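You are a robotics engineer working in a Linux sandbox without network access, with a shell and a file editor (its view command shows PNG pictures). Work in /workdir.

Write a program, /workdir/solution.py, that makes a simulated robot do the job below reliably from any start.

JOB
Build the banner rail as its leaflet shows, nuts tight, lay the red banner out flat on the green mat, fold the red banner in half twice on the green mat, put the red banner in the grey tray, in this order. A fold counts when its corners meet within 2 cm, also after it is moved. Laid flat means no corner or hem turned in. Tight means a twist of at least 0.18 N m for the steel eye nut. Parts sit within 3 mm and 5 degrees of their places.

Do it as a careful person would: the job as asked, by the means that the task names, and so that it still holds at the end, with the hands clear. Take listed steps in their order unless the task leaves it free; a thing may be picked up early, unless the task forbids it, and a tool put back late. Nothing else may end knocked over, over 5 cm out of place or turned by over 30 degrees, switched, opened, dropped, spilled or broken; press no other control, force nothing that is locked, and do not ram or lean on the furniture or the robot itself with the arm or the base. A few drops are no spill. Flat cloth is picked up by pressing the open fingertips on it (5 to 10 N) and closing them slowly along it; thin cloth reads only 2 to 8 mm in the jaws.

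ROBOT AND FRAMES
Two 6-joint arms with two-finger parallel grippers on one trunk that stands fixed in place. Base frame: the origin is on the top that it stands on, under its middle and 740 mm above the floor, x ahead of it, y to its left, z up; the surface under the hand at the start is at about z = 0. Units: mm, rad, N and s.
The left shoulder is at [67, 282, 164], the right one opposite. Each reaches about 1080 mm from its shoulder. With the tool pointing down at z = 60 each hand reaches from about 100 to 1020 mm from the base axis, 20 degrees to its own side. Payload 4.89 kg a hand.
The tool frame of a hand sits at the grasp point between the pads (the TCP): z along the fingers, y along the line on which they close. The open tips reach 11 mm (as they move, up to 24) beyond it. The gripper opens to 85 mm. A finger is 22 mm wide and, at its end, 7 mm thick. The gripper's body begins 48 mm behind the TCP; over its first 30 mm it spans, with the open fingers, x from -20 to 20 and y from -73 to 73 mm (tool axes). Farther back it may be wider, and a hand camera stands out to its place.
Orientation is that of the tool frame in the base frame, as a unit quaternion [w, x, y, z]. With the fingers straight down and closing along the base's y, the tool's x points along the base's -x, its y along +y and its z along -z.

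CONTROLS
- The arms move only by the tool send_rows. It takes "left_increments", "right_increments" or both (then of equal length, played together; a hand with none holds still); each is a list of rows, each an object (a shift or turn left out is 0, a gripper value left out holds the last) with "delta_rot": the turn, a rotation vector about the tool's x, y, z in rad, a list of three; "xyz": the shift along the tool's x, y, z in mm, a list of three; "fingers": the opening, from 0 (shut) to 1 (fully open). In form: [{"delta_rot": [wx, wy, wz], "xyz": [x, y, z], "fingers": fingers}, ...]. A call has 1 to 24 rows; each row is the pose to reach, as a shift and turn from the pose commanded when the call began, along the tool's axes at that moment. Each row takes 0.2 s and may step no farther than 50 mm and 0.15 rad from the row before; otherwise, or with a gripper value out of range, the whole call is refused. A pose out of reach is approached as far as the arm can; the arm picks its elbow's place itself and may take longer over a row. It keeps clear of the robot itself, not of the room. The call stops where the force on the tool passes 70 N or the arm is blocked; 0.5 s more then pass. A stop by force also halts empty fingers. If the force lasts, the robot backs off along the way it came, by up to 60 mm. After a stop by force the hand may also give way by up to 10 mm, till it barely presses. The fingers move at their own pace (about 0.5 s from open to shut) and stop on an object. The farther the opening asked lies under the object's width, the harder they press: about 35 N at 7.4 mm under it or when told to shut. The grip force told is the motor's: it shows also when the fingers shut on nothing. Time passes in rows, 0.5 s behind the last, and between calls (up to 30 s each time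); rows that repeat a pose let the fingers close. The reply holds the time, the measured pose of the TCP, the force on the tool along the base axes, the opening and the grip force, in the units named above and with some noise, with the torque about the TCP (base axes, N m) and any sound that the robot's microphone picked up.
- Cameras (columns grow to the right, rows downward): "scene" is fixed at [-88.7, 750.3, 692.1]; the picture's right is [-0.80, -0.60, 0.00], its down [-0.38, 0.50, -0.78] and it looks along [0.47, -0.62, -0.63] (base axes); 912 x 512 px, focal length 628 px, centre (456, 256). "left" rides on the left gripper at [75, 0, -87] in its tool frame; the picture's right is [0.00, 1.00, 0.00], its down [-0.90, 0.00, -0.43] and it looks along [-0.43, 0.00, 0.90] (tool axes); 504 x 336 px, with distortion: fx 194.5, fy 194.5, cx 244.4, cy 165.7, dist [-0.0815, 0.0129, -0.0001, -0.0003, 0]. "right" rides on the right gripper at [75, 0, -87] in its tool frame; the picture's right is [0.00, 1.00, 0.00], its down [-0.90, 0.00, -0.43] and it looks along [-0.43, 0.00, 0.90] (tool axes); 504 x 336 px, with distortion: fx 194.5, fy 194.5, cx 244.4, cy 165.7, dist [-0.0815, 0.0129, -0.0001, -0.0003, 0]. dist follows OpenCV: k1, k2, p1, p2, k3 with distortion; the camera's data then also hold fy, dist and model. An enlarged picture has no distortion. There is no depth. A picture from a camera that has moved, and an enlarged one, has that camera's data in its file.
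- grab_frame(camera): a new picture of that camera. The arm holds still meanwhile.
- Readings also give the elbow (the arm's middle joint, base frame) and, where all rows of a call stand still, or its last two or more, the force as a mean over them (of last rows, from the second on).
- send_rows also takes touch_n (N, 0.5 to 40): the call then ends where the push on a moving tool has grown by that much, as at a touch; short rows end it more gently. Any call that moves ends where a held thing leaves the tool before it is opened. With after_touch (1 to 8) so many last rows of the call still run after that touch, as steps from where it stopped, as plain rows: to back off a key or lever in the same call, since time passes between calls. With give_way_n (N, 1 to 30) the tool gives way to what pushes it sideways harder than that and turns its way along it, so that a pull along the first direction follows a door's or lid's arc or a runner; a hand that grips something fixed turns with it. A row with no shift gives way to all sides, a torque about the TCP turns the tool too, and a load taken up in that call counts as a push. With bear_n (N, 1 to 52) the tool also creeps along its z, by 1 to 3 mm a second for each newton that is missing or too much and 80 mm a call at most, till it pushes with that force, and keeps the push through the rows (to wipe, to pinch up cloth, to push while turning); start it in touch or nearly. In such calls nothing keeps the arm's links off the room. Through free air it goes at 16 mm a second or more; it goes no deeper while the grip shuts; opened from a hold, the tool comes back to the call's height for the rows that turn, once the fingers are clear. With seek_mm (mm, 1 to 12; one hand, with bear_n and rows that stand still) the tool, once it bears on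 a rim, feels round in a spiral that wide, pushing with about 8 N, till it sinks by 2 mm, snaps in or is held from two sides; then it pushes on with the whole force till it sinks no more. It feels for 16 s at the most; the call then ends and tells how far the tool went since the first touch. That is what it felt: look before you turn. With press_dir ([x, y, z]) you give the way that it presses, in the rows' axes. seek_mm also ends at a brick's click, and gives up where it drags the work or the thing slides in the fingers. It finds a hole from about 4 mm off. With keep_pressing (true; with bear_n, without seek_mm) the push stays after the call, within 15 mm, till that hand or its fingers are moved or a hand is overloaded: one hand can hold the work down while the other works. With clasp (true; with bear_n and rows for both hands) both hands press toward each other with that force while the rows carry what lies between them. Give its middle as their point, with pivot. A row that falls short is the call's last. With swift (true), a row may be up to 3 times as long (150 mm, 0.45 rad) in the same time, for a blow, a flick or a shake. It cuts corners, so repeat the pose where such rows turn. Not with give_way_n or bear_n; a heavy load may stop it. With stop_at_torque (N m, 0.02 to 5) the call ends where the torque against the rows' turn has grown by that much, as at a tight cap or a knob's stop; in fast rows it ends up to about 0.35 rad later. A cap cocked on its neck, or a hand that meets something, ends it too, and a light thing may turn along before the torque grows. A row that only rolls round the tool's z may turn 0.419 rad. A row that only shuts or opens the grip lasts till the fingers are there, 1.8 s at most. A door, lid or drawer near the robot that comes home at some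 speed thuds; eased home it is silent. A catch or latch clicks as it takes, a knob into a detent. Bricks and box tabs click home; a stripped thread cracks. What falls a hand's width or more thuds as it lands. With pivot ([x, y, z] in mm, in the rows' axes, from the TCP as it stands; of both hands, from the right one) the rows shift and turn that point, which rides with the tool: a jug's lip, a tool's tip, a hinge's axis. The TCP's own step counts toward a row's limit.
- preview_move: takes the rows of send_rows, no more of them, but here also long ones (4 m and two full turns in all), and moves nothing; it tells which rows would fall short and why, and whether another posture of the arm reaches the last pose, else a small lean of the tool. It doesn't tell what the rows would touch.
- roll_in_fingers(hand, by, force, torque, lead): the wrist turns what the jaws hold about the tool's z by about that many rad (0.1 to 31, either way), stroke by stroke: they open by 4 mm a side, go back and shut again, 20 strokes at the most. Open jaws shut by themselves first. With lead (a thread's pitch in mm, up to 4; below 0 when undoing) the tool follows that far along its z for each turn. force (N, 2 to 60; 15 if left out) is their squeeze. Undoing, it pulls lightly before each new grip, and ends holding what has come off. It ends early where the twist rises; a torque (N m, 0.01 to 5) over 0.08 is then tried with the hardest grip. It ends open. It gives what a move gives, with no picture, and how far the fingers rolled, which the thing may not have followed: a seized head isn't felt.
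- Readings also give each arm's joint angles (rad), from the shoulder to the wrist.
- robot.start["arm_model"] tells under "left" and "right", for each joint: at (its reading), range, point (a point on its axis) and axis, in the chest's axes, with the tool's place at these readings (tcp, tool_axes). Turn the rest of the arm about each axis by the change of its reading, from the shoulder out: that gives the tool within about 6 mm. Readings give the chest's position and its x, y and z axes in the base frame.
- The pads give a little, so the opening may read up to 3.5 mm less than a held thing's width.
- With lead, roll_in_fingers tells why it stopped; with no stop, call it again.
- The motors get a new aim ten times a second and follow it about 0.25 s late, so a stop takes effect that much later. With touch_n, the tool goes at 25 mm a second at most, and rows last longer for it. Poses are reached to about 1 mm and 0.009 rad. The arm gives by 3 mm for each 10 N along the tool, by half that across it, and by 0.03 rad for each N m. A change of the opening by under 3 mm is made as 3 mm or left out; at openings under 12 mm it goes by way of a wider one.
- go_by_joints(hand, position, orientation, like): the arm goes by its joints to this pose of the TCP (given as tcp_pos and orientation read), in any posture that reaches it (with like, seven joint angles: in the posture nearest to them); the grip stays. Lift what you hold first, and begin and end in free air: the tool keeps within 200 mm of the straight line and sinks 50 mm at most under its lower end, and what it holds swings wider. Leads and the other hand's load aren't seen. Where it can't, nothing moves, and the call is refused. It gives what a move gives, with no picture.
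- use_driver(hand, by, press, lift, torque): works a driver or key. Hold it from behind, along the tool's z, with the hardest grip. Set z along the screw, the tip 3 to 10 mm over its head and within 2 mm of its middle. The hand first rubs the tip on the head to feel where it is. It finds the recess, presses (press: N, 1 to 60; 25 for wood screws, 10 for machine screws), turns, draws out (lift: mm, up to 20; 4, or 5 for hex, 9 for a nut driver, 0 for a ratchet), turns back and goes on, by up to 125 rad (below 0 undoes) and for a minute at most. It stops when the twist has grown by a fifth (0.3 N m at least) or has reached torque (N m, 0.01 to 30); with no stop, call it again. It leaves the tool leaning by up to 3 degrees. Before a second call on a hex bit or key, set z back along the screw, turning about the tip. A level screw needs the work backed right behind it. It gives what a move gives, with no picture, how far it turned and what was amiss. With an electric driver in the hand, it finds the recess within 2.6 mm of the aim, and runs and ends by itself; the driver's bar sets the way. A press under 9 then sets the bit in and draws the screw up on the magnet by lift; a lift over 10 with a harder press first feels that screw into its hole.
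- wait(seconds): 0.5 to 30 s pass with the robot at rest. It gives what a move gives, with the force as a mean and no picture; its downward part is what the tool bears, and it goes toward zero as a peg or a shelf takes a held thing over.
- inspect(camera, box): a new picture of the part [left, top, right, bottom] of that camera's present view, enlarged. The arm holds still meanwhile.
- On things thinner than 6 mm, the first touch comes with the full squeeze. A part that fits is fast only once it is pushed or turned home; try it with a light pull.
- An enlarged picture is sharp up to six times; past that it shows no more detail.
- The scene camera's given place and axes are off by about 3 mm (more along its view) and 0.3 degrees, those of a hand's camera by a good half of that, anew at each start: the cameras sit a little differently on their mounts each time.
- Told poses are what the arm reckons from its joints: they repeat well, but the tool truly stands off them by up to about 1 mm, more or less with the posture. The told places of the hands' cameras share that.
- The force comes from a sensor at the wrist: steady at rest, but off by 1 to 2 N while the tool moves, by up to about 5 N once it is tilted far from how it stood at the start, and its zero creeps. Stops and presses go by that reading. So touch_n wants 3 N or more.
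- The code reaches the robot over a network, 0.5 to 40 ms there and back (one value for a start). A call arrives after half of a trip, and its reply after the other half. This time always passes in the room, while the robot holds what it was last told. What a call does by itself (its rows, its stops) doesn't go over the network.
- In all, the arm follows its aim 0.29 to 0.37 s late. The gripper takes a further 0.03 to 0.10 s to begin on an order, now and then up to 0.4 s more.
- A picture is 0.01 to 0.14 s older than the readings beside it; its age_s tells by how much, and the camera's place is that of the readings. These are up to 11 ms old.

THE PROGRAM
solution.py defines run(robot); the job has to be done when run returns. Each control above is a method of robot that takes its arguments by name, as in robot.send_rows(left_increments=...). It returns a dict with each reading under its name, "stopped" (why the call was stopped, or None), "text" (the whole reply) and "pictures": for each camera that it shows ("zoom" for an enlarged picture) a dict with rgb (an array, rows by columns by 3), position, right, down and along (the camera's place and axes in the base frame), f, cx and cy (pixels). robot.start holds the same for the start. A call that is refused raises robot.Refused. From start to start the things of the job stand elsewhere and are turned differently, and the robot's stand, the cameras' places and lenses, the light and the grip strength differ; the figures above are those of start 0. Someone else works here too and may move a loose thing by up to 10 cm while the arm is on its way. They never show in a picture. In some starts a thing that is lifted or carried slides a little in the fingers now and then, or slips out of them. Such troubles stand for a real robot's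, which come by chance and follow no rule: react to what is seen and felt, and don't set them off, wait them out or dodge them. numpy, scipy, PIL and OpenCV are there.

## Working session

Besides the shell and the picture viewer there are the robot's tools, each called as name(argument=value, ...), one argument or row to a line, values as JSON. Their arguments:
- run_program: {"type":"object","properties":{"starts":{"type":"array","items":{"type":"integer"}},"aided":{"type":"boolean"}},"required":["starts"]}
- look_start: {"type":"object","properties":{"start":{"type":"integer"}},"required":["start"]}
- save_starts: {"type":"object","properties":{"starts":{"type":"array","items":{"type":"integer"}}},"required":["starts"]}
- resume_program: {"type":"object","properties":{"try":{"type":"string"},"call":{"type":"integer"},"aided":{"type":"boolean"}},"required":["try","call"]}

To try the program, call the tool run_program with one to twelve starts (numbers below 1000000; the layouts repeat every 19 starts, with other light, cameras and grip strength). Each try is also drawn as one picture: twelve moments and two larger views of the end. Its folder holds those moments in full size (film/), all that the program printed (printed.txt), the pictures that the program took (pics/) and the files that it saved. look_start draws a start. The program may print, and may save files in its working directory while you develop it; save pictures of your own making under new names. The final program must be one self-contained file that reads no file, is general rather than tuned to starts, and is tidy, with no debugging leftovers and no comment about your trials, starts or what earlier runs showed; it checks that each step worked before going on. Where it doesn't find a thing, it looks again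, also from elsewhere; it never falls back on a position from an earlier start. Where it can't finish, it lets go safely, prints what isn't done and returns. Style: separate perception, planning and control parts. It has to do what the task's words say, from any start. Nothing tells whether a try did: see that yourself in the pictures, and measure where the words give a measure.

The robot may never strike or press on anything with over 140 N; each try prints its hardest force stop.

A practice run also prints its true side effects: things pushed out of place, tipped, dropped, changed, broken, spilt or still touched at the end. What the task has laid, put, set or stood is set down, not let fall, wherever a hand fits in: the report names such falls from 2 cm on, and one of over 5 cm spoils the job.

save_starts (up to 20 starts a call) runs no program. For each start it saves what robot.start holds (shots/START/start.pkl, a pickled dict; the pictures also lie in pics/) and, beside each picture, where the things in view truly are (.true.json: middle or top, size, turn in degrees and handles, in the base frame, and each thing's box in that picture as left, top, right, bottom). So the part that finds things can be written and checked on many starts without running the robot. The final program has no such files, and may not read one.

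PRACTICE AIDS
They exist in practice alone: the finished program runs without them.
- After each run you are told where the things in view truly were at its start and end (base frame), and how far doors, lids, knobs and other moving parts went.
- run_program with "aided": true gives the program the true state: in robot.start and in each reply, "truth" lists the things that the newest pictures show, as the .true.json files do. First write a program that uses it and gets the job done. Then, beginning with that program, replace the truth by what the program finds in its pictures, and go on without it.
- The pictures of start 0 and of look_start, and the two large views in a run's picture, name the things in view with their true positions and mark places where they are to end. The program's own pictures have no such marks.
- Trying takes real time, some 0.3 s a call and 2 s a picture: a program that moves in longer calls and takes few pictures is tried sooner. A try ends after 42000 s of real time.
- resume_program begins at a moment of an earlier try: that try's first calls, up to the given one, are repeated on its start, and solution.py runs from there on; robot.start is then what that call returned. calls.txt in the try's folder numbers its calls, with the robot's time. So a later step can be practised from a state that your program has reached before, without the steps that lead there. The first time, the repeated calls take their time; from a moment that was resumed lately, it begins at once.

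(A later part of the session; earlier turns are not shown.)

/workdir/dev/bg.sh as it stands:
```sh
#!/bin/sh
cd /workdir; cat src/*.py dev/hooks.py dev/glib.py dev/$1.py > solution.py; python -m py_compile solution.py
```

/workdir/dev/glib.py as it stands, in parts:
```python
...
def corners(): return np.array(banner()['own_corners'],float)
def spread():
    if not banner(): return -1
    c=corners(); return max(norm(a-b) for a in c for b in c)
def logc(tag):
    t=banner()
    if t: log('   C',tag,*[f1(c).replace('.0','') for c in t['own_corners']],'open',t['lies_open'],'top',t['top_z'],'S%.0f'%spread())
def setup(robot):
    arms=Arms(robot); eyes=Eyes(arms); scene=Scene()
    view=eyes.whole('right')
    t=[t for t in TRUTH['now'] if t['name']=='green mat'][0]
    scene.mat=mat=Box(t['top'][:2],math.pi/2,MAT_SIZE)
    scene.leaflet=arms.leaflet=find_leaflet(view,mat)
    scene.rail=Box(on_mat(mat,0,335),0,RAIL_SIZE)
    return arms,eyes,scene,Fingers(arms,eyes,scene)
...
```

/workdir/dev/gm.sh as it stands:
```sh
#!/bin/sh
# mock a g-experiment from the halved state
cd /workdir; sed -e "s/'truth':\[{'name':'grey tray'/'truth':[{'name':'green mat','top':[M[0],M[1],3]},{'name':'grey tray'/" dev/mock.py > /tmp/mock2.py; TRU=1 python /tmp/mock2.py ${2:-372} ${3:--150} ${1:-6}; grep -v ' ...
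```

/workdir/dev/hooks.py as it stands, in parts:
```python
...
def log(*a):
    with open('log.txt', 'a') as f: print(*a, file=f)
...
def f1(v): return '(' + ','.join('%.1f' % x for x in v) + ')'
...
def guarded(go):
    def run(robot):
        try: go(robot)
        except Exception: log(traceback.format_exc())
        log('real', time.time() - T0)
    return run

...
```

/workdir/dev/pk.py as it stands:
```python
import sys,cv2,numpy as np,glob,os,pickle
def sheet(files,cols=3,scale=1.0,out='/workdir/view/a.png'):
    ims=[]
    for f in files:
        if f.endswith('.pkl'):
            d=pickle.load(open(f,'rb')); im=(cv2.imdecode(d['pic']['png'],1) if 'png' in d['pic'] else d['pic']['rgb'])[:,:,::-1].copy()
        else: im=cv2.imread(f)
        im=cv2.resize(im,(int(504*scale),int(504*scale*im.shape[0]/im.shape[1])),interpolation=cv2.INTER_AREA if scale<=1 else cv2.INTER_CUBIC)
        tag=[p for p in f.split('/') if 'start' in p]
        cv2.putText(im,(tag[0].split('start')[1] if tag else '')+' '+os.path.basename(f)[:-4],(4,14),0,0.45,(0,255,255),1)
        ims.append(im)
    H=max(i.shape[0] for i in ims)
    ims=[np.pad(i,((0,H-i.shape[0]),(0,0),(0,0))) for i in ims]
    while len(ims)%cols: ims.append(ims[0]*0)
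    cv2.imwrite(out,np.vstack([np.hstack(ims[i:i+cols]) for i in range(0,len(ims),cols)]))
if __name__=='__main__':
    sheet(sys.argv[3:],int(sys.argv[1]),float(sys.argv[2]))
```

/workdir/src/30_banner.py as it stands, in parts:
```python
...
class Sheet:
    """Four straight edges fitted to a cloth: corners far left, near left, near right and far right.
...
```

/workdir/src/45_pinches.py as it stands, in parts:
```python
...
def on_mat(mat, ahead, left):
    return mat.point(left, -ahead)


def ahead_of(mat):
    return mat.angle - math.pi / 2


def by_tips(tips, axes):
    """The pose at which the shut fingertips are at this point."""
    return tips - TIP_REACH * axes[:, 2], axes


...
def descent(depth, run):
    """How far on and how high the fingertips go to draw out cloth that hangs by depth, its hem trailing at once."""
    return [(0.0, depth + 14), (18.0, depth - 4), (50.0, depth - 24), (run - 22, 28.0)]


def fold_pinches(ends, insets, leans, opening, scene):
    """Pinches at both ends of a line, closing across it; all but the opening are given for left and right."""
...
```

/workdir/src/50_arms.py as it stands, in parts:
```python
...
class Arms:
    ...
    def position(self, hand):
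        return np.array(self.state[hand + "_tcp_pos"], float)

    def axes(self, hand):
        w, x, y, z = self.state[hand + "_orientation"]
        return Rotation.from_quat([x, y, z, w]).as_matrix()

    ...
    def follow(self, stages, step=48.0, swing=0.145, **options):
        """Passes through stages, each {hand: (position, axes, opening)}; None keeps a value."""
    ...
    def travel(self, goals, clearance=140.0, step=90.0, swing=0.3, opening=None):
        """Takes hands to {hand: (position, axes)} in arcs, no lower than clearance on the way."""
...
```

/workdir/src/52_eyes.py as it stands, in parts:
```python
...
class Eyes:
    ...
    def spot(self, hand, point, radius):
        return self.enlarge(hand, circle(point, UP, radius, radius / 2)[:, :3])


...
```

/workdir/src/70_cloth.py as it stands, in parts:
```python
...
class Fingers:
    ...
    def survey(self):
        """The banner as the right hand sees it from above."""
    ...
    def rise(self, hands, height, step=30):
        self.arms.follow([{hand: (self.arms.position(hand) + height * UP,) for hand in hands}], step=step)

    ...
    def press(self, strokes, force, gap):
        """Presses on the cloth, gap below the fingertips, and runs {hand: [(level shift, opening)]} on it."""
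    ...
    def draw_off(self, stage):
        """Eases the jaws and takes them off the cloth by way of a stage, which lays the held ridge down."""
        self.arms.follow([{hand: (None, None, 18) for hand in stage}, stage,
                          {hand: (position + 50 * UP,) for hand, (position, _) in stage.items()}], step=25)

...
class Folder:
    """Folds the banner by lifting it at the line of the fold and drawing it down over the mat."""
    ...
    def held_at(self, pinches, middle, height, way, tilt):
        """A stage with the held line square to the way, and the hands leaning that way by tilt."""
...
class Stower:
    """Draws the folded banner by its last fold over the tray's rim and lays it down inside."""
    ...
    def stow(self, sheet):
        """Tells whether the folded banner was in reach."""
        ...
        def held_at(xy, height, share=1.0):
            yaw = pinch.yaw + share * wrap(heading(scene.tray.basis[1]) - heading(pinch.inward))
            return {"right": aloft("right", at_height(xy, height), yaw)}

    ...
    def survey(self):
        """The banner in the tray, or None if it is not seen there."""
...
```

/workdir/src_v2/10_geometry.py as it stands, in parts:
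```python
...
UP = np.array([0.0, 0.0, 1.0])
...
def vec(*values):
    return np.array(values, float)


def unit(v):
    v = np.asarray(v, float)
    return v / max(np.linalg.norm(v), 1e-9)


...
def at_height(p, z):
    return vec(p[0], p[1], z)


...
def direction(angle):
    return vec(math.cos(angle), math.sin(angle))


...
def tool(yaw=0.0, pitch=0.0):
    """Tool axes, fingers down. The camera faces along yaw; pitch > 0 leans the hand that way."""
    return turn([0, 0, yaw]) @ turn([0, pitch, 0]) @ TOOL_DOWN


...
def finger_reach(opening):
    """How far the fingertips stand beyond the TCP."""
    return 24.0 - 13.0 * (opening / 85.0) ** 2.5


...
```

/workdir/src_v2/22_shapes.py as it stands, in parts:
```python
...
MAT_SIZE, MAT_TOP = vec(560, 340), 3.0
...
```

```bash
cd /workdir && d=$(ls -d runs/034*) && grep -v '  pic' $d/log.txt | cut -c1-190 && ls $d/*.pkl
```

```text
4 93.9 look_over<survey  l(402.1,289.7,280.5) F(0.0,0.2,0.1) T0.03 j-0.01 w44.5 r(352.1,-150.6,369.7) F(-0.3,0.9,0.9) T0.01 j0.40 w44.5 
   C s0 (537,-189,4) (260,-186,4) (260,-187,6) (534,-188,6) open 0.5 top 9.0 S277
6 96.0 go<run  l(407.3,33.1,94.5) F(0.0,1.0,0.1) T0.03 j-1.10 w78.3 r(399.4,-182.9,94.9) F(0.4,0.9,0.3) T0.02 j1.80 w78.3 
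7 97.3 go<run  l(406.2,19.9,25.5) F(0.3,0.7,0.2) T0.01 j-1.07 w78.3 r(399.9,-175.8,50.9) F(-0.4,-0.1,0.3) T0.00 j1.81 w78.3 
9 104.0 press<go bear_n=7 l(407.2,19.4,29.0) F(-1.0,0.4,8.3) T-0.02 j-1.08 w3.4 
   C left shut (537,-173,4) (263,-162,4) (263,-163,6) (534,-172,6) open 0.44 top 36.0 S274
11 105.0 rise<go  l(407.2,19.6,43.8) F(0.0,0.1,-0.1) T-0.02 j-1.08 w3.4 
   C left up (536,-171,4) (263,-160,4) (263,-161,6) (533,-171,6) open 0.44 top 50.0 S273
   S (398.8,-165.8) spot (400.4,-169.0) (398.6,-168.9)
14 105.9 go<run  r(398.0,-171.7,27.9) F(0.5,-0.6,0.9) T0.03 j1.83 w78.3 
15 108.2 press<go bear_n=7 r(398.8,-171.0,19.4) F(-0.5,-0.6,3.7) T0.04 j1.83 w79.4 
   C pressed (536,-170,4) (263,-160,4) (263,-161,6) (533,-170,6) open 0.44 top 50.0 S273
17 110.0 go<run bear_n=7 r(398.4,-171.1,25.3) F(-0.3,0.2,11.8) T-0.02 j1.83 w58.9 
   C w58 (528,-174,4) (272,-165,4) (272,-166,6) (524,-174,6) open 0.42 top 50.0 S256
19 111.9 go<run bear_n=7 r(398.1,-171.8,29.2) F(-1.4,0.3,9.6) T-0.01 j1.83 w35.3 
   C w34 (516,-181,4) (284,-173,4) (284,-173,6) (512,-180,6) open 0.4 top 50.0 S232
21 114.4 go<run bear_n=7 r(398.4,-171.9,30.5) F(-0.6,-0.2,7.2) T0.00 j1.83 w4.2 
   C w0 (509,-185,4) (297,-182,4) (295,-182,6) (496,-186,5) open 0.39 top 50.0 S214
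23 115.7 go<run  l(407.8,20.0,56.4) F(0.2,0.2,-0.9) T-0.03 j-1.08 w3.4 r(398.1,-172.2,56.0) F(-0.2,0.1,-0.8) T-0.02 j1.83 w4.2 
   C pinched (506,-185,4) (303,-183,4) (301,-183,6) (493,-188,6) open 0.37 top 66.0 S205
26 117.2 go<run  l(407.3,20.0,151.1) F(0.0,0.1,-0.7) T-0.01 j-1.08 w3.4 r(397.5,-172.1,151.5) F(0.4,0.9,-0.6) T-0.01 j1.83 w4.2 
   C up (398,-180,6) (385,-183,24) (370,-184,29) (407,-185,29) open 0.07 top 161.0 S37
28 119.8 go<run  l(564.7,-98.2,163.3) F(0.3,0.9,-0.9) T-0.05 j-0.99 w3.4 r(564.8,-290.9,163.2) F(0.2,1.1,-0.3) T-0.09 j1.48 w4.2 
   C hang (578,-298,19) (565,-302,36) (555,-305,38) (586,-302,43) open 0.07 top 172.0 S32
29 122.5 go<run  l(359.0,-97.6,27.8) F(-0.2,2.2,-1.0) T-0.22 j-0.84 w3.4 r(370.5,-286.3,36.3) F(1.8,1.3,4.5) T-0.09 j1.49 w4.6 
   C laid (499,-299,4) (478,-307,6) (468,-311,4) (478,-303,10) open 0.26 top 44.0 S33
31 124.5 draw_off<go  l(314.4,-97.9,101.6) F(-0.9,2.6,-2.0) T-0.28 j-0.76 w18.2 r(327.6,-283.9,109.6) F(-0.2,-0.1,-0.6) T0.01 j1.56 w18.2 
   C off (498,-299,4) (480,-307,6) (470,-310,4) (470,-306,11) open 0.27 top 25.0 S30
32 127.0 look_over<survey  l(401.4,289.7,280.2) F(-0.4,0.1,0.4) T0.01 j-0.01 w44.5 r(313.4,-339.8,254.1) F(-0.1,0.5,-0.4) T0.00 j-0.20 w44.5 
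33 128.4 look_over<survey  l(402.4,290.2,280.0) F(-0.4,0.1,0.8) T0.00 j-0.01 w44.5 r(352.3,-149.2,370.0) F(-0.4,-0.1,-0.6) T0.00 j0.41 w44.5 
   C s1 (498,-299,4) (480,-307,6) (470,-310,4) (470,-306,11) open 0.27 top 25.0 S30
(227.1,138.5,217.4,163.4) (2.9,0.3,4.0,12.1) (2.0,2.2,5.2,6.6)
35 130.5 go<run  r(423.1,-389.6,77.6) F(1.2,-0.8,0.0) T0.07 j0.83 w85.1 
real 826.2414276599884
runs/034_start88/001___init__.pkl
runs/034_start88/002___init__.pkl
runs/034_start88/003_setup.pkl
runs/034_start88/004_survey.pkl
runs/034_start88/005_look.pkl
runs/034_start88/006_look.pkl
runs/034_start88/007_look.pkl
runs/034_start88/008_go.pkl
runs/034_start88/009_look.pkl
runs/034_start88/010_look.pkl
runs/034_start88/011_look.pkl
runs/034_start88/012_look.pkl
runs/034_start88/013_look.pkl
runs/034_start88/014_go.pkl
runs/034_start88/015_go.pkl
runs/034_start88/016_go.pkl
runs/034_start88/017_survey.pkl
runs/034_start88/018_go.pkl
```

```bash
cd /workdir && d=runs/034_start88 && python dev/pk.py 4 0.8 $d/005*.pkl $d/006*.pkl $d/007*.pkl $d/009*.pkl $d/010*.pkl $d/011*.pkl $d/012*.pkl $d/013*.pkl $d/015*.pkl $d/016*.pkl $d/017*.pkl $d/018*.pkl
```

```text
(no output)
```

View /workdir/view/a.png

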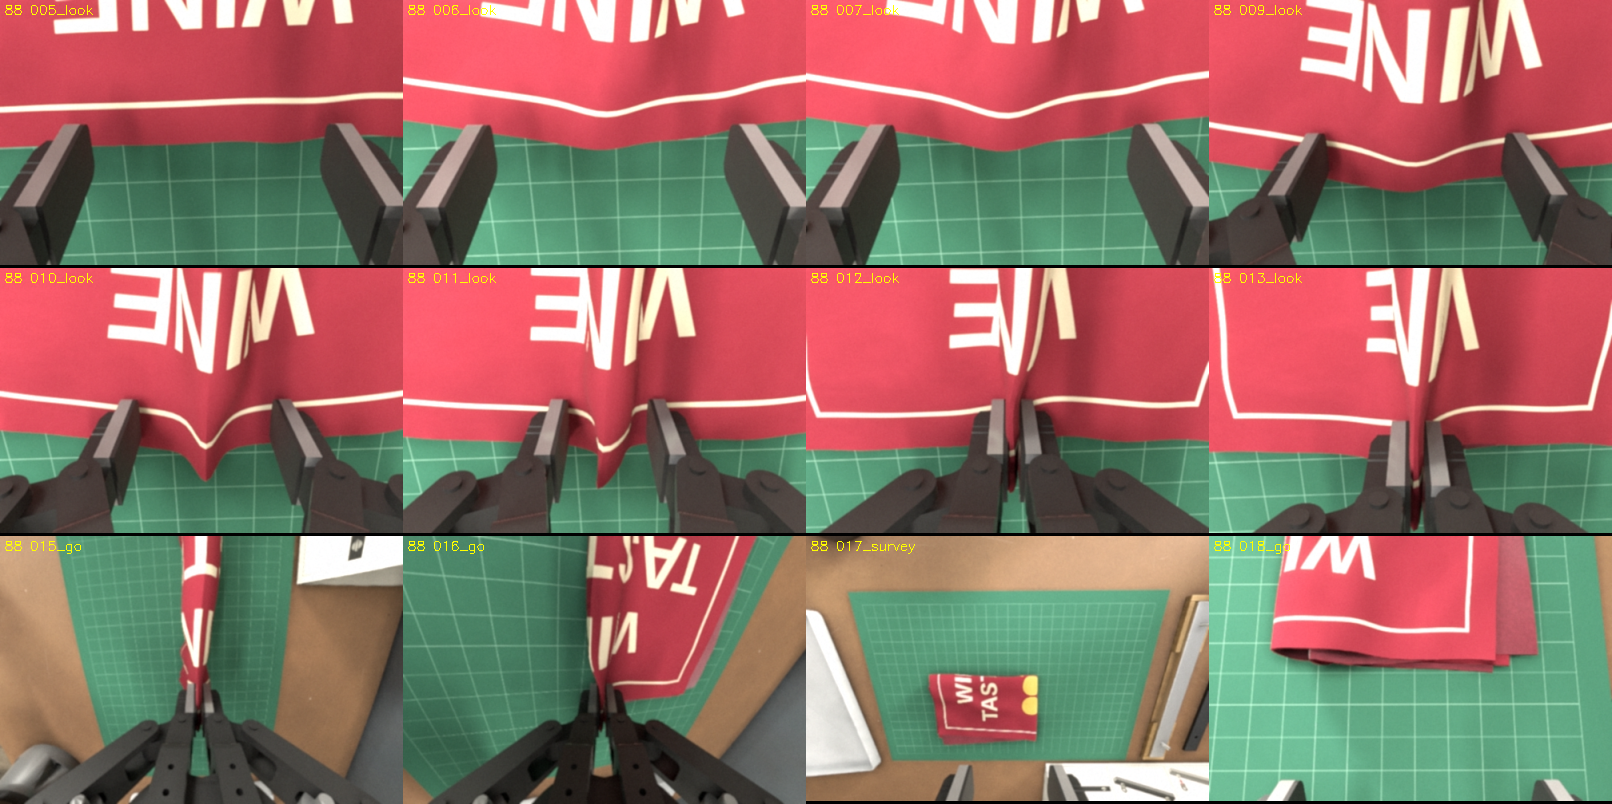

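```bash
cd /workdir
cat > dev/g7.py <<'E'
def go(robot):
    arms,eyes,scene,fingers=setup(robot); mat=scene.mat; folder=Folder(arms,scene,fingers)
    fingers.expect_unmoved=lambda *a:None
    sh=Sheet(fingers.survey(),mat); logc('s0')
    fl,nl,nr,fr=sh.corners; S=(fr+nr)/2
    ps=fold_pinches([(fl+nl)/2,S],(18,18),(-0.2,0.15),78,scene); L,R=ps; Z=vec(0,0); R.opening=85
    out=unit(R.spot-L.spot)
    def look(): eyes.spot('right',at_height(S,18),60)
    def over(p,xy,h): return at_height(xy,MAT_TOP)-(finger_reach(p.opening)+h)*p.axes[:,2],p.axes,p.opening
    arms.travel({'left':over(L,L.spot,80)[:2],'right':over(R,R.spot,80)[:2]},130,opening=78)
    arms.follow([{'left':over(L,L.spot,10),'right':over(R,R.spot,35)}],step=30)
    fingers.press({'left':[(Z,78*(1-s)) for s in (.2,.4,.6,.8,1,1)]},7.0,8)
    fingers.rise(['left'],14,13); logc('left up')
    c=corners()[:,:2]; S=c.mean(0); spot=R.spot+R.inward*((S-R.spot)@R.inward); log('   S',f1(S),'spot',f1(R.spot),f1(spot))
    arms.follow([{'right':over(R,spot,10)}],step=30)
    fingers.press({'right':[(Z,w) for w in (74,63,52,41,30,30)]},7.0,8); logc('w30'); look()
    fingers.rise(['right'],13,13); logc('raised'); look()
    for w in (17,12,0):
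        arms.follow([{'right':(None,None,w),'rows':2}]); logc('w%d G%.1f'%(w,arms.state['right_grasp_force']))
        if w!=17: look()
    arms.follow([{'left':(arms.position('left')+20*UP,),'right':(arms.position('right')+20*UP,)}],step=13); logc('pinched'); look()
    way=-direction(ahead_of(mat)); start,end,depth=on_mat(mat,200,-35),on_mat(mat,10,-35),114
    arms.follow([{p.hand:(arms.aim[p.hand][0]+UP*92,) for p in ps}],step=25); logc('up')
    arms.follow([folder.held_at(ps,start,depth+26,way,0.3),{'rows':2}],step=30); logc('hang')
    st=[folder.held_at(ps,start+way*a,z,way,t) for (a,z),t in zip(descent(depth,190),(0.35,0.35,0.35,0.8))]
    arms.follow(st+[folder.held_at(ps,end,12,way,0.85)],step=30); logc('laid')
    fingers.draw_off(folder.held_at(ps,end+45*way,36,way,0.85)); logc('off')
    sh=Sheet(fingers.survey(),mat); logc('s1'); log(f1(sh.sides),f1(sh.gaps),f1(sh.dents))
    k=at_height((sh.corners[2]+sh.corners[3])/2,8)
    arms.travel({'right':by_tips(k+vec(0,-70,50),tool(-math.pi/2,0.6))},120,opening=85); eyes.spot('right',k,85)
    if spread()>24: return
    st=Stower(arms,eyes,scene,fingers); c0=fingers.carry
    def carry(stages,**k):
        logc('carry')
        for s in stages: c0([s],**k); logc('tow')
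    fingers.carry=carry
    st.stow(sh); logc('stowed'); st.survey(); logc('end')
run=guarded(go)
E
dev/bg.sh g7 && dev/gm.sh | grep -v WARN | tail -12
```

```text
9 8.1 rise<go  l(374.2,9.3,40.5) F(0.0,0.0,0.0) T0.00 j0.00 w3.4 
   S (374.5,-195.0) spot (374.3,-177.0) (374.5,-177.0)
10 8.8 go<run  r(374.4,-180.0,23.8) F(0.0,0.0,0.0) T0.00 j0.00 w85.0 
11 11.7 press<go bear_n=7 r(374.4,-180.4,26.7) F(0.0,0.0,0.0) T0.00 j0.00 w30.0 
13 12.6 rise<go  r(374.3,-180.3,39.7) F(0.0,0.0,0.0) T0.00 j0.00 w30.0 
15 13.5 go<run  r(374.3,-180.3,39.7) F(0.0,0.0,0.0) T0.00 j0.00 w17.0 
Traceback (most recent call last):
  File "sol", line 2415, in run
  File "sol", line 2467, in go
KeyError: 'right_grasp_force'

real 0.3154282569885254
```

resume_program(
  try="030_start88",
  call=59,
  aided=true,
)

```text
start 88: the program ran to its end; ended at 160 s after 50 calls; force stops 0; side effects: none; picture: runs/035_start88/film.png
truly, at the start (base frame, mm): black clamp strip middle [364.0, 271.0, 5.0], turned -1.0 degrees; white nylon spacer middle [446.0, 372.0, 5.0], turned 63.0 degrees; white nylon spacer middle [176.0, 391.0, 5.0], turned -85.0 degrees; steel eye nut middle [37.0, 172.0, 8.0], turned -7.0 degrees; steel eye nut middle [375.0, 348.0, 8.0], turned 125.0 degrees; red banner middle [367.0, -94.0, 25.0], its own corners [[288.0, -198.0, 4.0], [391.0, -157.0, 4.0], [525.0, -120.0, 6.0], [369.0, -22.0, 29.0]], 23% lying open; green mat top [372.0, -150.0, 3.0], turned -90.0 degrees; grey tray top [401.0, -581.0, 4.0], turned -84.0 degrees; banner rail leaflet middle [644.0, 150.0, 133.0], turned -90.0 degrees; banner rail middle [372.0, 185.0, 29.0], turned 0.0 degrees
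truly, at the end (base frame, mm): black clamp strip middle [364.0, 271.0, 5.0], turned -1.0 degrees; white nylon spacer middle [446.0, 372.0, 5.0], turned 63.0 degrees; white nylon spacer middle [176.0, 391.0, 5.0], turned -85.0 degrees; steel eye nut middle [37.0, 172.0, 8.0], turned -7.0 degrees; steel eye nut middle [375.0, 348.0, 8.0], turned 125.0 degrees; red banner middle [407.0, -576.0, 9.0], its own corners [[502.0, -497.0, 8.0], [506.0, -500.0, 7.0], [511.0, -511.0, 5.0], [496.0, -509.0, 10.0]], 27% lying open; green mat top [372.0, -150.0, 3.0], turned -90.0 degrees; grey tray top [401.0, -581.0, 4.0], turned -84.0 degrees; banner rail middle [372.0, 185.0, 29.0], turned 0.0 degrees; grey tray middle [401.0, -581.0, 18.0], turned -84.0 degrees; banner rail leaflet middle [645.0, 151.0, 133.0], turned -90.0 degrees
```

```bash
cd /workdir && d=$(ls -d runs/035*) && grep -v '  pic' $d/log.txt | cut -c1-190 && python dev/pk.py 4 0.8 $d/*look.pkl $d/*_go.pkl $(ls $d/*survey.pkl | tail -2)
```

```text
4 93.9 look_over<survey  l(402.3,289.6,280.6) F(0.0,0.4,0.3) T0.02 j-0.01 w44.5 r(352.1,-150.6,369.7) F(-0.2,1.0,0.7) T0.00 j0.40 w44.5 
   C s0 (537,-189,4) (260,-186,4) (260,-187,6) (534,-188,6) open 0.5 top 9.0 S277
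6 96.0 go<run  l(407.0,33.7,94.5) F(0.3,0.6,-0.2) T0.03 j-1.10 w78.3 r(399.0,-182.8,92.8) F(0.1,0.6,0.5) T0.01 j1.80 w78.3 
7 97.3 go<run  l(407.1,19.9,25.5) F(0.2,0.4,0.3) T0.01 j-1.08 w78.3 r(400.0,-175.5,48.0) F(-0.3,-0.2,0.3) T0.00 j1.82 w85.1 
8 102.3 press<go bear_n=7 l(407.2,19.9,28.8) F(0.1,0.2,8.7) T0.02 j-1.08 w4.2 
9 103.4 rise<go  l(408.0,19.9,42.7) F(0.0,0.3,-0.2) T0.00 j-1.08 w3.4 
   C left up (537,-170,4) (264,-161,4) (265,-162,6) (534,-169,6) open 0.44 top 49.0 S273
   S (400.0,-165.5) spot (400.3,-169.1) (399.9,-169.1)
10 104.2 go<run  r(399.6,-172.2,24.0) F(0.5,0.0,0.9) T0.01 j1.83 w85.1 
11 109.0 press<go bear_n=7 r(399.8,-172.4,29.9) F(-1.2,-0.2,9.5) T-0.01 j1.83 w30.4 
   C w30 (510,-182,4) (290,-176,4) (290,-177,6) (506,-181,6) open 0.39 top 49.0 S220
13 110.1 rise<go  r(399.6,-172.3,44.9) F(-0.3,-0.3,-0.5) T-0.03 j1.83 w30.0 STOP the held thing left the tool; the commanded p
   C raised (512,-182,4) (289,-176,4) (289,-177,6) (509,-181,6) open 0.4 top 49.0 S223
15 111.3 go<run  r(399.5,-172.4,44.8) F(-0.2,0.0,-0.3) T-0.03 j1.82 w16.7 
   C w17 G0.1 (512,-182,4) (289,-176,4) (289,-177,6) (509,-181,6) open 0.4 top 49.0 S223
16 112.4 go<run  r(399.5,-172.4,44.8) F(-0.2,0.0,-0.3) T-0.03 j1.82 w12.2 
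   C w12 G0.2 (512,-182,4) (289,-176,4) (289,-177,6) (509,-181,6) open 0.4 top 49.0 S223
18 118.3 go<run  r(399.5,-172.4,44.9) F(-0.3,-0.1,-0.2) T-0.03 j1.82 w6.1 
   C w0 G11.4 (500,-186,4) (295,-181,4) (295,-181,6) (501,-185,5) open 0.38 top 49.0 S206
20 119.3 go<run  l(407.5,20.3,62.3) F(0.1,0.8,-0.5) T0.00 j-1.08 w3.4 r(399.4,-172.2,65.0) F(0.1,0.1,-1.2) T-0.03 j1.83 w6.1 
   C pinched (496,-185,4) (299,-179,4) (299,-180,6) (497,-184,5) open 0.37 top 69.0 S198
22 120.8 go<run  l(407.9,20.0,154.7) F(0.2,0.9,-0.5) T-0.02 j-1.08 w3.4 r(399.5,-172.3,157.0) F(0.3,0.2,-0.5) T-0.03 j1.83 w6.1 
   C up (401,-177,11) (400,-176,10) (392,-181,14) (403,-178,18) open 0.06 top 161.0 S12
23 123.2 go<run  l(565.0,-87.9,162.4) F(-0.1,1.2,-0.6) T-0.05 j-1.00 w3.4 r(565.2,-280.6,162.6) F(0.4,0.6,0.7) T-0.06 j1.51 w5.3 
   C hang (587,-284,19) (586,-284,18) (576,-289,21) (589,-285,27) open 0.08 top 170.0 S15
24 125.9 go<run  l(364.2,-88.0,27.9) F(-0.5,2.7,-1.8) T-0.25 j-0.85 w3.4 r(374.9,-276.4,37.9) F(1.8,1.3,8.5) T-0.10 j1.52 w6.5 
   C laid (500,-287,7) (499,-289,6) (490,-292,4) (495,-288,9) open 0.25 top 35.0 S12
25 128.3 draw_off<go  l(319.7,-87.9,101.4) F(-0.6,2.4,-2.7) T-0.28 j-0.77 w17.5 r(331.6,-274.6,109.1) F(-1.1,0.5,-0.3) T-0.01 j1.58 w17.9 
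   C off (499,-287,7) (498,-289,6) (489,-293,4) (494,-288,9) open 0.26 top 18.0 S12
26 130.6 look_over<survey  l(401.2,289.5,280.1) F(-0.1,0.2,0.4) T0.01 j-0.01 w43.7 r(314.0,-339.7,254.4) F(0.3,0.2,-0.2) T-0.01 j-0.19 w44.1 
27 132.2 look_over<survey  l(402.1,290.3,279.9) F(-0.2,-0.1,0.3) T0.00 j-0.01 w43.7 r(351.4,-149.9,369.4) F(0.5,0.4,0.9) T0.00 j0.40 w44.1 
   C s1 (499,-287,7) (498,-289,6) (489,-293,4) (494,-288,9) open 0.26 top 18.0 S12
(225.6,142.8,218.1,144.2) (4.6,1.5,1.9,4.4) (2.4,3.1,2.5,1.9)
29 134.3 go<run  r(434.9,-376.1,77.4) F(1.8,0.0,-0.9) T0.11 j0.88 w85.1 
31 136.8 look_over<find_tray  l(402.2,290.1,279.9) F(-0.2,0.2,0.1) T0.01 j-0.01 w43.7 r(412.3,-579.4,340.6) F(-0.4,0.0,0.2) T0.00 j-0.78 w44.5 
33 138.0 look_over<find_tray  l(402.2,290.1,279.9) F(-0.1,0.2,0.0) T-0.01 j-0.02 w43.7 r(439.7,-479.5,340.4) F(-0.6,-0.3,0.1) T0.01 j-0.51 w44.5 
35 140.1 come_down<pinch  l(402.1,290.2,279.8) F(0.0,0.3,0.1) T-0.01 j-0.02 w55.5 r(373.2,-186.9,102.3) F(0.0,0.8,0.7) T0.01 j1.81 w56.2 
36 141.4 come_down<pinch  r(373.8,-186.7,36.0) F(-0.4,0.5,1.7) T0.02 j1.81 w56.2 
37 144.8 press<pinch bear_n=7 r(411.2,-184.8,30.8) F(-2.1,-0.9,7.0) T0.02 j1.79 w3.4 
38 146.1 rise<pinch  r(410.8,-184.4,56.6) F(-1.0,0.1,0.2) T0.00 j1.79 w3.0 
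   C carry (523,-285,7) (522,-287,6) (512,-291,4) (514,-280,9) open 0.23 top 55.0 S13
39 147.5 carry<carry  r(399.8,-255.4,63.8) F(-0.5,1.0,0.3) T-0.06 j1.04 w3.0 
   C tow (545,-280,7) (545,-283,6) (538,-292,4) (534,-282,9) open 0.23 top 62.0 S14
40 149.3 carry<carry  r(392.7,-334.2,71.8) F(-0.5,0.6,1.0) T-0.04 j0.08 w3.0 
   C tow (523,-272,7) (525,-275,6) (525,-286,4) (514,-280,9) open 0.22 top 69.0 S14
41 150.6 carry<carry  r(385.5,-413.2,85.8) F(0.5,0.7,-0.1) T-0.05 j-0.51 w3.0 
   C tow (490,-320,7) (492,-322,6) (495,-333,4) (482,-330,9) open 0.2 top 83.0 S14
   C carry (490,-320,7) (492,-322,6) (495,-333,4) (482,-330,9) open 0.2 top 83.0 S14
43 151.5 carry<carry  r(384.6,-413.7,86.8) F(0.3,1.0,0.1) T-0.05 j-0.51 w3.0 
   C tow (489,-321,7) (492,-323,6) (495,-334,4) (481,-331,9) open 0.2 top 84.0 S15
44 152.8 carry<carry  r(392.0,-479.2,93.9) F(0.6,0.7,0.4) T-0.06 j-0.69 w3.0 
   C tow (493,-385,6) (496,-387,6) (499,-398,4) (485,-396,9) open 0.19 top 91.0 S15
45 154.0 carry<carry  r(399.0,-549.0,79.0) F(0.5,0.7,-0.1) T-0.06 j-0.85 w3.0 
   C tow (495,-433,18) (496,-434,17) (501,-442,20) (485,-439,31) open 0.22 top 76.0 S20
46 155.4 carry<carry  r(407.1,-623.6,45.6) F(-0.5,0.9,0.4) T-0.03 j-0.97 w3.0 
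   C tow (502,-498,8) (506,-502,8) (511,-512,5) (495,-510,10) open 0.24 top 43.0 S17
47 156.3 carry<carry  r(407.5,-623.8,39.7) F(0.4,0.4,1.2) T-0.04 j-0.97 w3.0 
   C tow (502,-498,8) (506,-502,8) (511,-512,5) (495,-510,10) open 0.24 top 37.0 S17
48 158.1 draw_off<stow  r(409.2,-643.7,108.5) F(0.1,-0.6,-0.1) T-0.01 j-1.00 w18.2 
   C stowed (502,-497,8) (506,-500,7) (511,-511,5) (496,-509,10) open 0.27 top 33.0 S17
49 159.6 look_over<survey  l(402.1,290.3,279.8) F(-0.2,0.6,0.1) T-0.01 j-0.02 w43.7 r(452.0,-579.0,299.6) F(-0.5,-0.3,0.0) T0.00 j-0.71 w44.5 
   C end (502,-497,8) (506,-500,7) (511,-511,5) (496,-509,10) open 0.27 top 33.0 S17
real 1483.9398140907288
```

View /workdir/view/a.png

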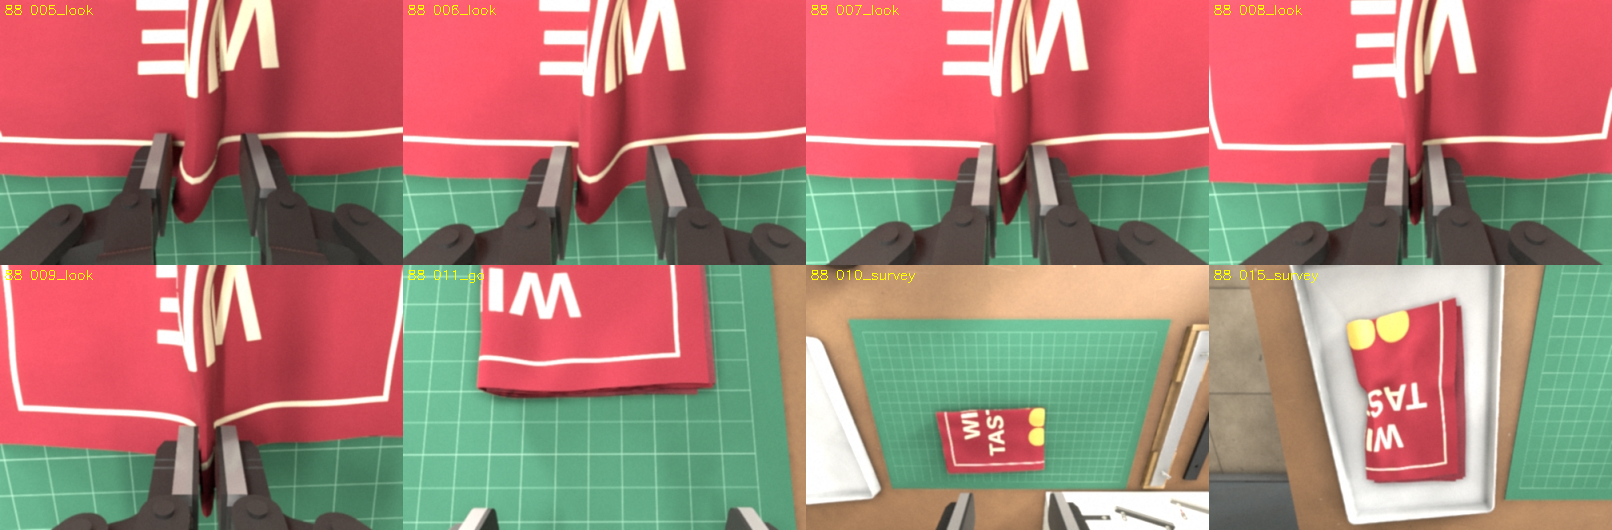

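```bash
cd /workdir
for s in 36 50 51 93 31 55 74 70; do echo "== $s"; grep -B3 -m1 '= FLAT' runs/030_start$s/log.txt | grep -v STEP | cut -c1-170;  grep -A22 -m1 '= FLAT' runs/030_start$s/log.txt | grep 'C laid\|C pinched\|C survey\|sheet' | cut -c1-150; done
fs=""; for s in 36 50 51 93; do d=runs/030_start$s; n=$(grep -B6 -m1 '= FLAT' $d/log.txt | grep -o '[0-9]*_survey'); fs="$fs $d/$n.pkl $(ls $d/*closeup.pkl | head -1)"; done; python dev/pk.py 4 0.8 $fs
```

```text
== 36
   C survey (528,135,4) (260,131,4) (249,-302,4) (509,-284,16) open 0.99 top 16.0
   = sheet sides (431.4,269.8,435.5,279.5) gaps (1.5,0.7,2.6,8.3) dents (4.3,3.9,3.4,3.9) skew 22 (530.1,135.8) (260.4,131.7) (244.7,-303.5) (524.0,-295.6)
   = FLAT
   C pinched True (529,114,4) (256,110,4) (248,-280,4) (512,-265,16) open 0.9 top 49.0
   C laid (517,-141,4) (240,-138,4) (235,-142,6) (500,-130,18) open 0.52 top 27.0
   C survey (517,-141,4) (241,-138,4) (235,-142,6) (500,-131,18) open 0.52 top 18.0
   = sheet sides (215.8,277.3,223.5,287.5) gaps (1.2,3.7,2.5,3.4) dents (1.3,5.6,1.6,3.1) skew 0 (516.2,73.3) (239.0,77.8) (233.0,-145.5) (520.4,-142.
== 50
   C survey (534,101,4) (262,102,16) (244,-328,4) (514,-331,14) open 1.0 top 16.0
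   = sheet sides (437.4,274.2,434.8,277.8) gaps (1.7,1.7,2.2,1.3) dents (5.2,2.5,2.3,2.6) skew 6 (533.1,100.1) (258.9,105.7) (240.4,-328.7) (518.1,-337.0)
   = FLAT
   C pinched True (533,76,4) (261,78,16) (244,-308,4) (516,-309,14) open 0.91 top 49.0
   C laid (527,-191,4) (250,-188,4) (247,-193,6) (519,-188,16) open 0.51 top 27.0
   C survey (527,-191,4) (250,-189,4) (247,-193,6) (519,-188,16) open 0.52 top 16.0
   = sheet sides (216.9,278.3,217.8,281.5) gaps (1.0,1.1,2.2,4.8) dents (1.6,5.5,1.5,3.0) skew 0 (524.3,21.9) (246.0,19.9) (246.0,-197.8) (527.4,-195.
== 51
   C survey (487,86,4) (210,80,4) (203,-349,4) (469,-339,14) open 1.0 top 14.0
   = sheet sides (434.1,271.0,432.8,276.0) gaps (2.1,2.8,3.2,8.1) dents (2.7,2.8,8.8,2.5) skew 15 (490.2,83.7) (219.2,81.9) (203.9,-350.6) (480.0,-350.2)
   = FLAT
   C pinched True (489,60,4) (213,61,5) (204,-328,4) (471,-320,14) open 0.92 top 48.0
   C laid (475,-193,4) (197,-190,4) (193,-192,6) (461,-183,15) open 0.51 top 26.0
   C survey (475,-193,4) (197,-190,4) (194,-192,6) (461,-183,15) open 0.52 top 15.0
   = sheet sides (217.4,275.8,218.0,282.0) gaps (0.8,1.7,2.6,4.7) dents (1.5,2.9,1.5,2.9) skew 5 (475.9,21.5) (200.1,22.1) (193.9,-195.8) (475.9,-195.
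== 93
   C survey (516,162,4) (245,157,4) (248,-278,4) (513,-263,13) open 0.97 top 14.0
   = sheet sides (432.2,275.5,435.2,278.6) gaps (2.3,1.7,2.7,0.9) dents (8.3,4.5,6.0,3.6) skew 17 (514.4,167.8) (239.0,158.5) (239.0,-276.7) (517.3,-264.3)
   = FLAT
   C pinched True (514,144,4) (240,136,4) (243,-254,4) (513,-239,13) open 0.9 top 47.0
   C laid (541,-138,4) (262,-137,4) (259,-140,6) (531,-133,16) open 0.5 top 26.0
   C survey (541,-138,4) (263,-137,4) (260,-140,6) (531,-133,16) open 0.5 top 16.0
   = sheet sides (219.7,275.4,217.4,284.3) gaps (0.5,0.8,1.2,3.5) dents (1.9,5.5,2.0,3.2) skew 1 (535.9,80.0) (260.5,77.1) (258.0,-140.2) (542.3,-139.
== 31
   C survey (529,119,4) (254,122,4) (249,-310,4) (525,-311,4) open 1.0 top 11.0
   = sheet sides (432.6,274.4,435.6,275.5) gaps (3.2,1.2,2.6,2.5) dents (3.9,4.4,5.5,2.8) skew 4 (525.7,124.9) (251.3,125.1) (249.3,-310.5) (524.7,-307.7)
   = FLAT
   C pinched True (529,101,4) (254,104,4) (250,-285,4) (525,-286,4) open 0.89 top 48.0
   C laid (516,-184,4) (240,-188,4) (236,-188,6) (512,-188,6) open 0.5 top 26.0
   C survey (516,-184,4) (240,-188,4) (236,-188,6) (512,-188,6) open 0.5 top 11.0
   = sheet sides (220.4,277.1,205.8,281.6) gaps (0.7,0.5,2.1,4.7) dents (1.5,30.7,1.8,2.2) skew 15 (513.2,34.4) (236.5,18.2) (231.7,-187.6) (513.2,-18
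== 55
   C survey (522,175,5) (251,179,5) (245,-256,4) (521,-257,6) open 0.98 top 10.0
   = sheet sides (432.8,274.7,434.0,275.4) gaps (3.4,1.3,0.6,1.2) dents (4.6,3.3,6.7,1.6) skew 4 (527.7,176.5) (253.0,178.0) (247.4,-255.9) (522.9,-256.2)
   = FLAT
   C pinched True (527,153,5) (255,159,5) (245,-234,4) (522,-236,6) open 0.9 top 46.0
   C laid (521,-137,4) (247,-139,4) (244,-140,6) (521,-140,8) open 0.51 top 25.0
   C survey (521,-137,4) (247,-139,4) (244,-141,6) (521,-140,8) open 0.52 top 9.0
   = sheet sides (218.6,276.7,197.4,278.2) gaps (0.9,1.1,2.4,1.9) dents (2.5,38.2,1.8,1.6) skew 19 (525.0,75.2) (249.1,53.8) (244.1,-143.6) (522.4,-14
== 74
   C survey (533,167,4) (267,160,4) (261,-271,4) (530,-267,4) open 0.98 top 14.0
   = sheet sides (432.4,274.9,430.0,274.0) gaps (3.5,2.5,1.7,1.4) dents (9.2,4.3,7.6,2.7) skew 14 (542.4,168.1) (267.6,158.8) (267.8,-271.2) (541.7,-264.3)
   = FLAT
   C pinched True (537,146,4) (264,138,4) (262,-250,4) (536,-245,4) open 0.89 top 47.0
   C laid (534,-140,4) (258,-137,4) (254,-140,6) (529,-140,6) open 0.51 top 26.0
   C survey (534,-140,4) (258,-138,4) (254,-140,6) (529,-140,6) open 0.52 top 9.0
   = sheet sides (219.6,276.6,208.7,280.8) gaps (1.1,0.9,3.1,3.5) dents (2.5,20.7,1.9,2.8) skew 15 (541.0,78.6) (264.6,67.5) (257.5,-141.0) (538.3,-14
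== 70
   C survey (475,121,4) (207,110,4) (210,-318,4) (477,-315,4) open 0.98 top 16.0
   = sheet sides (433.0,277.9,427.2,271.4) gaps (3.7,1.1,1.6,1.2) dents (8.8,6.0,6.0,2.6) skew 12 (487.6,117.8) (210.0,105.2) (216.7,-322.0) (488.1,-315.2)
   = FLAT
   C pinched True (482,96,4) (207,87,4) (212,-302,4) (487,-293,4) open 0.9 top 48.0
   C laid (484,-192,4) (208,-194,4) (201,-193,5) (476,-194,5) open 0.51 top 26.0
   C survey (484,-192,4) (208,-193,4) (200,-192,5) (476,-194,5) open 0.53 top 11.0
   = sheet sides (216.8,278.2,216.2,283.8) gaps (0.6,0.6,2.1,4.2) dents (1.8,4.8,1.3,3.2) skew 8 (488.5,18.8) (210.3,17.8) (203.0,-198.3) (486.9,-197.
```

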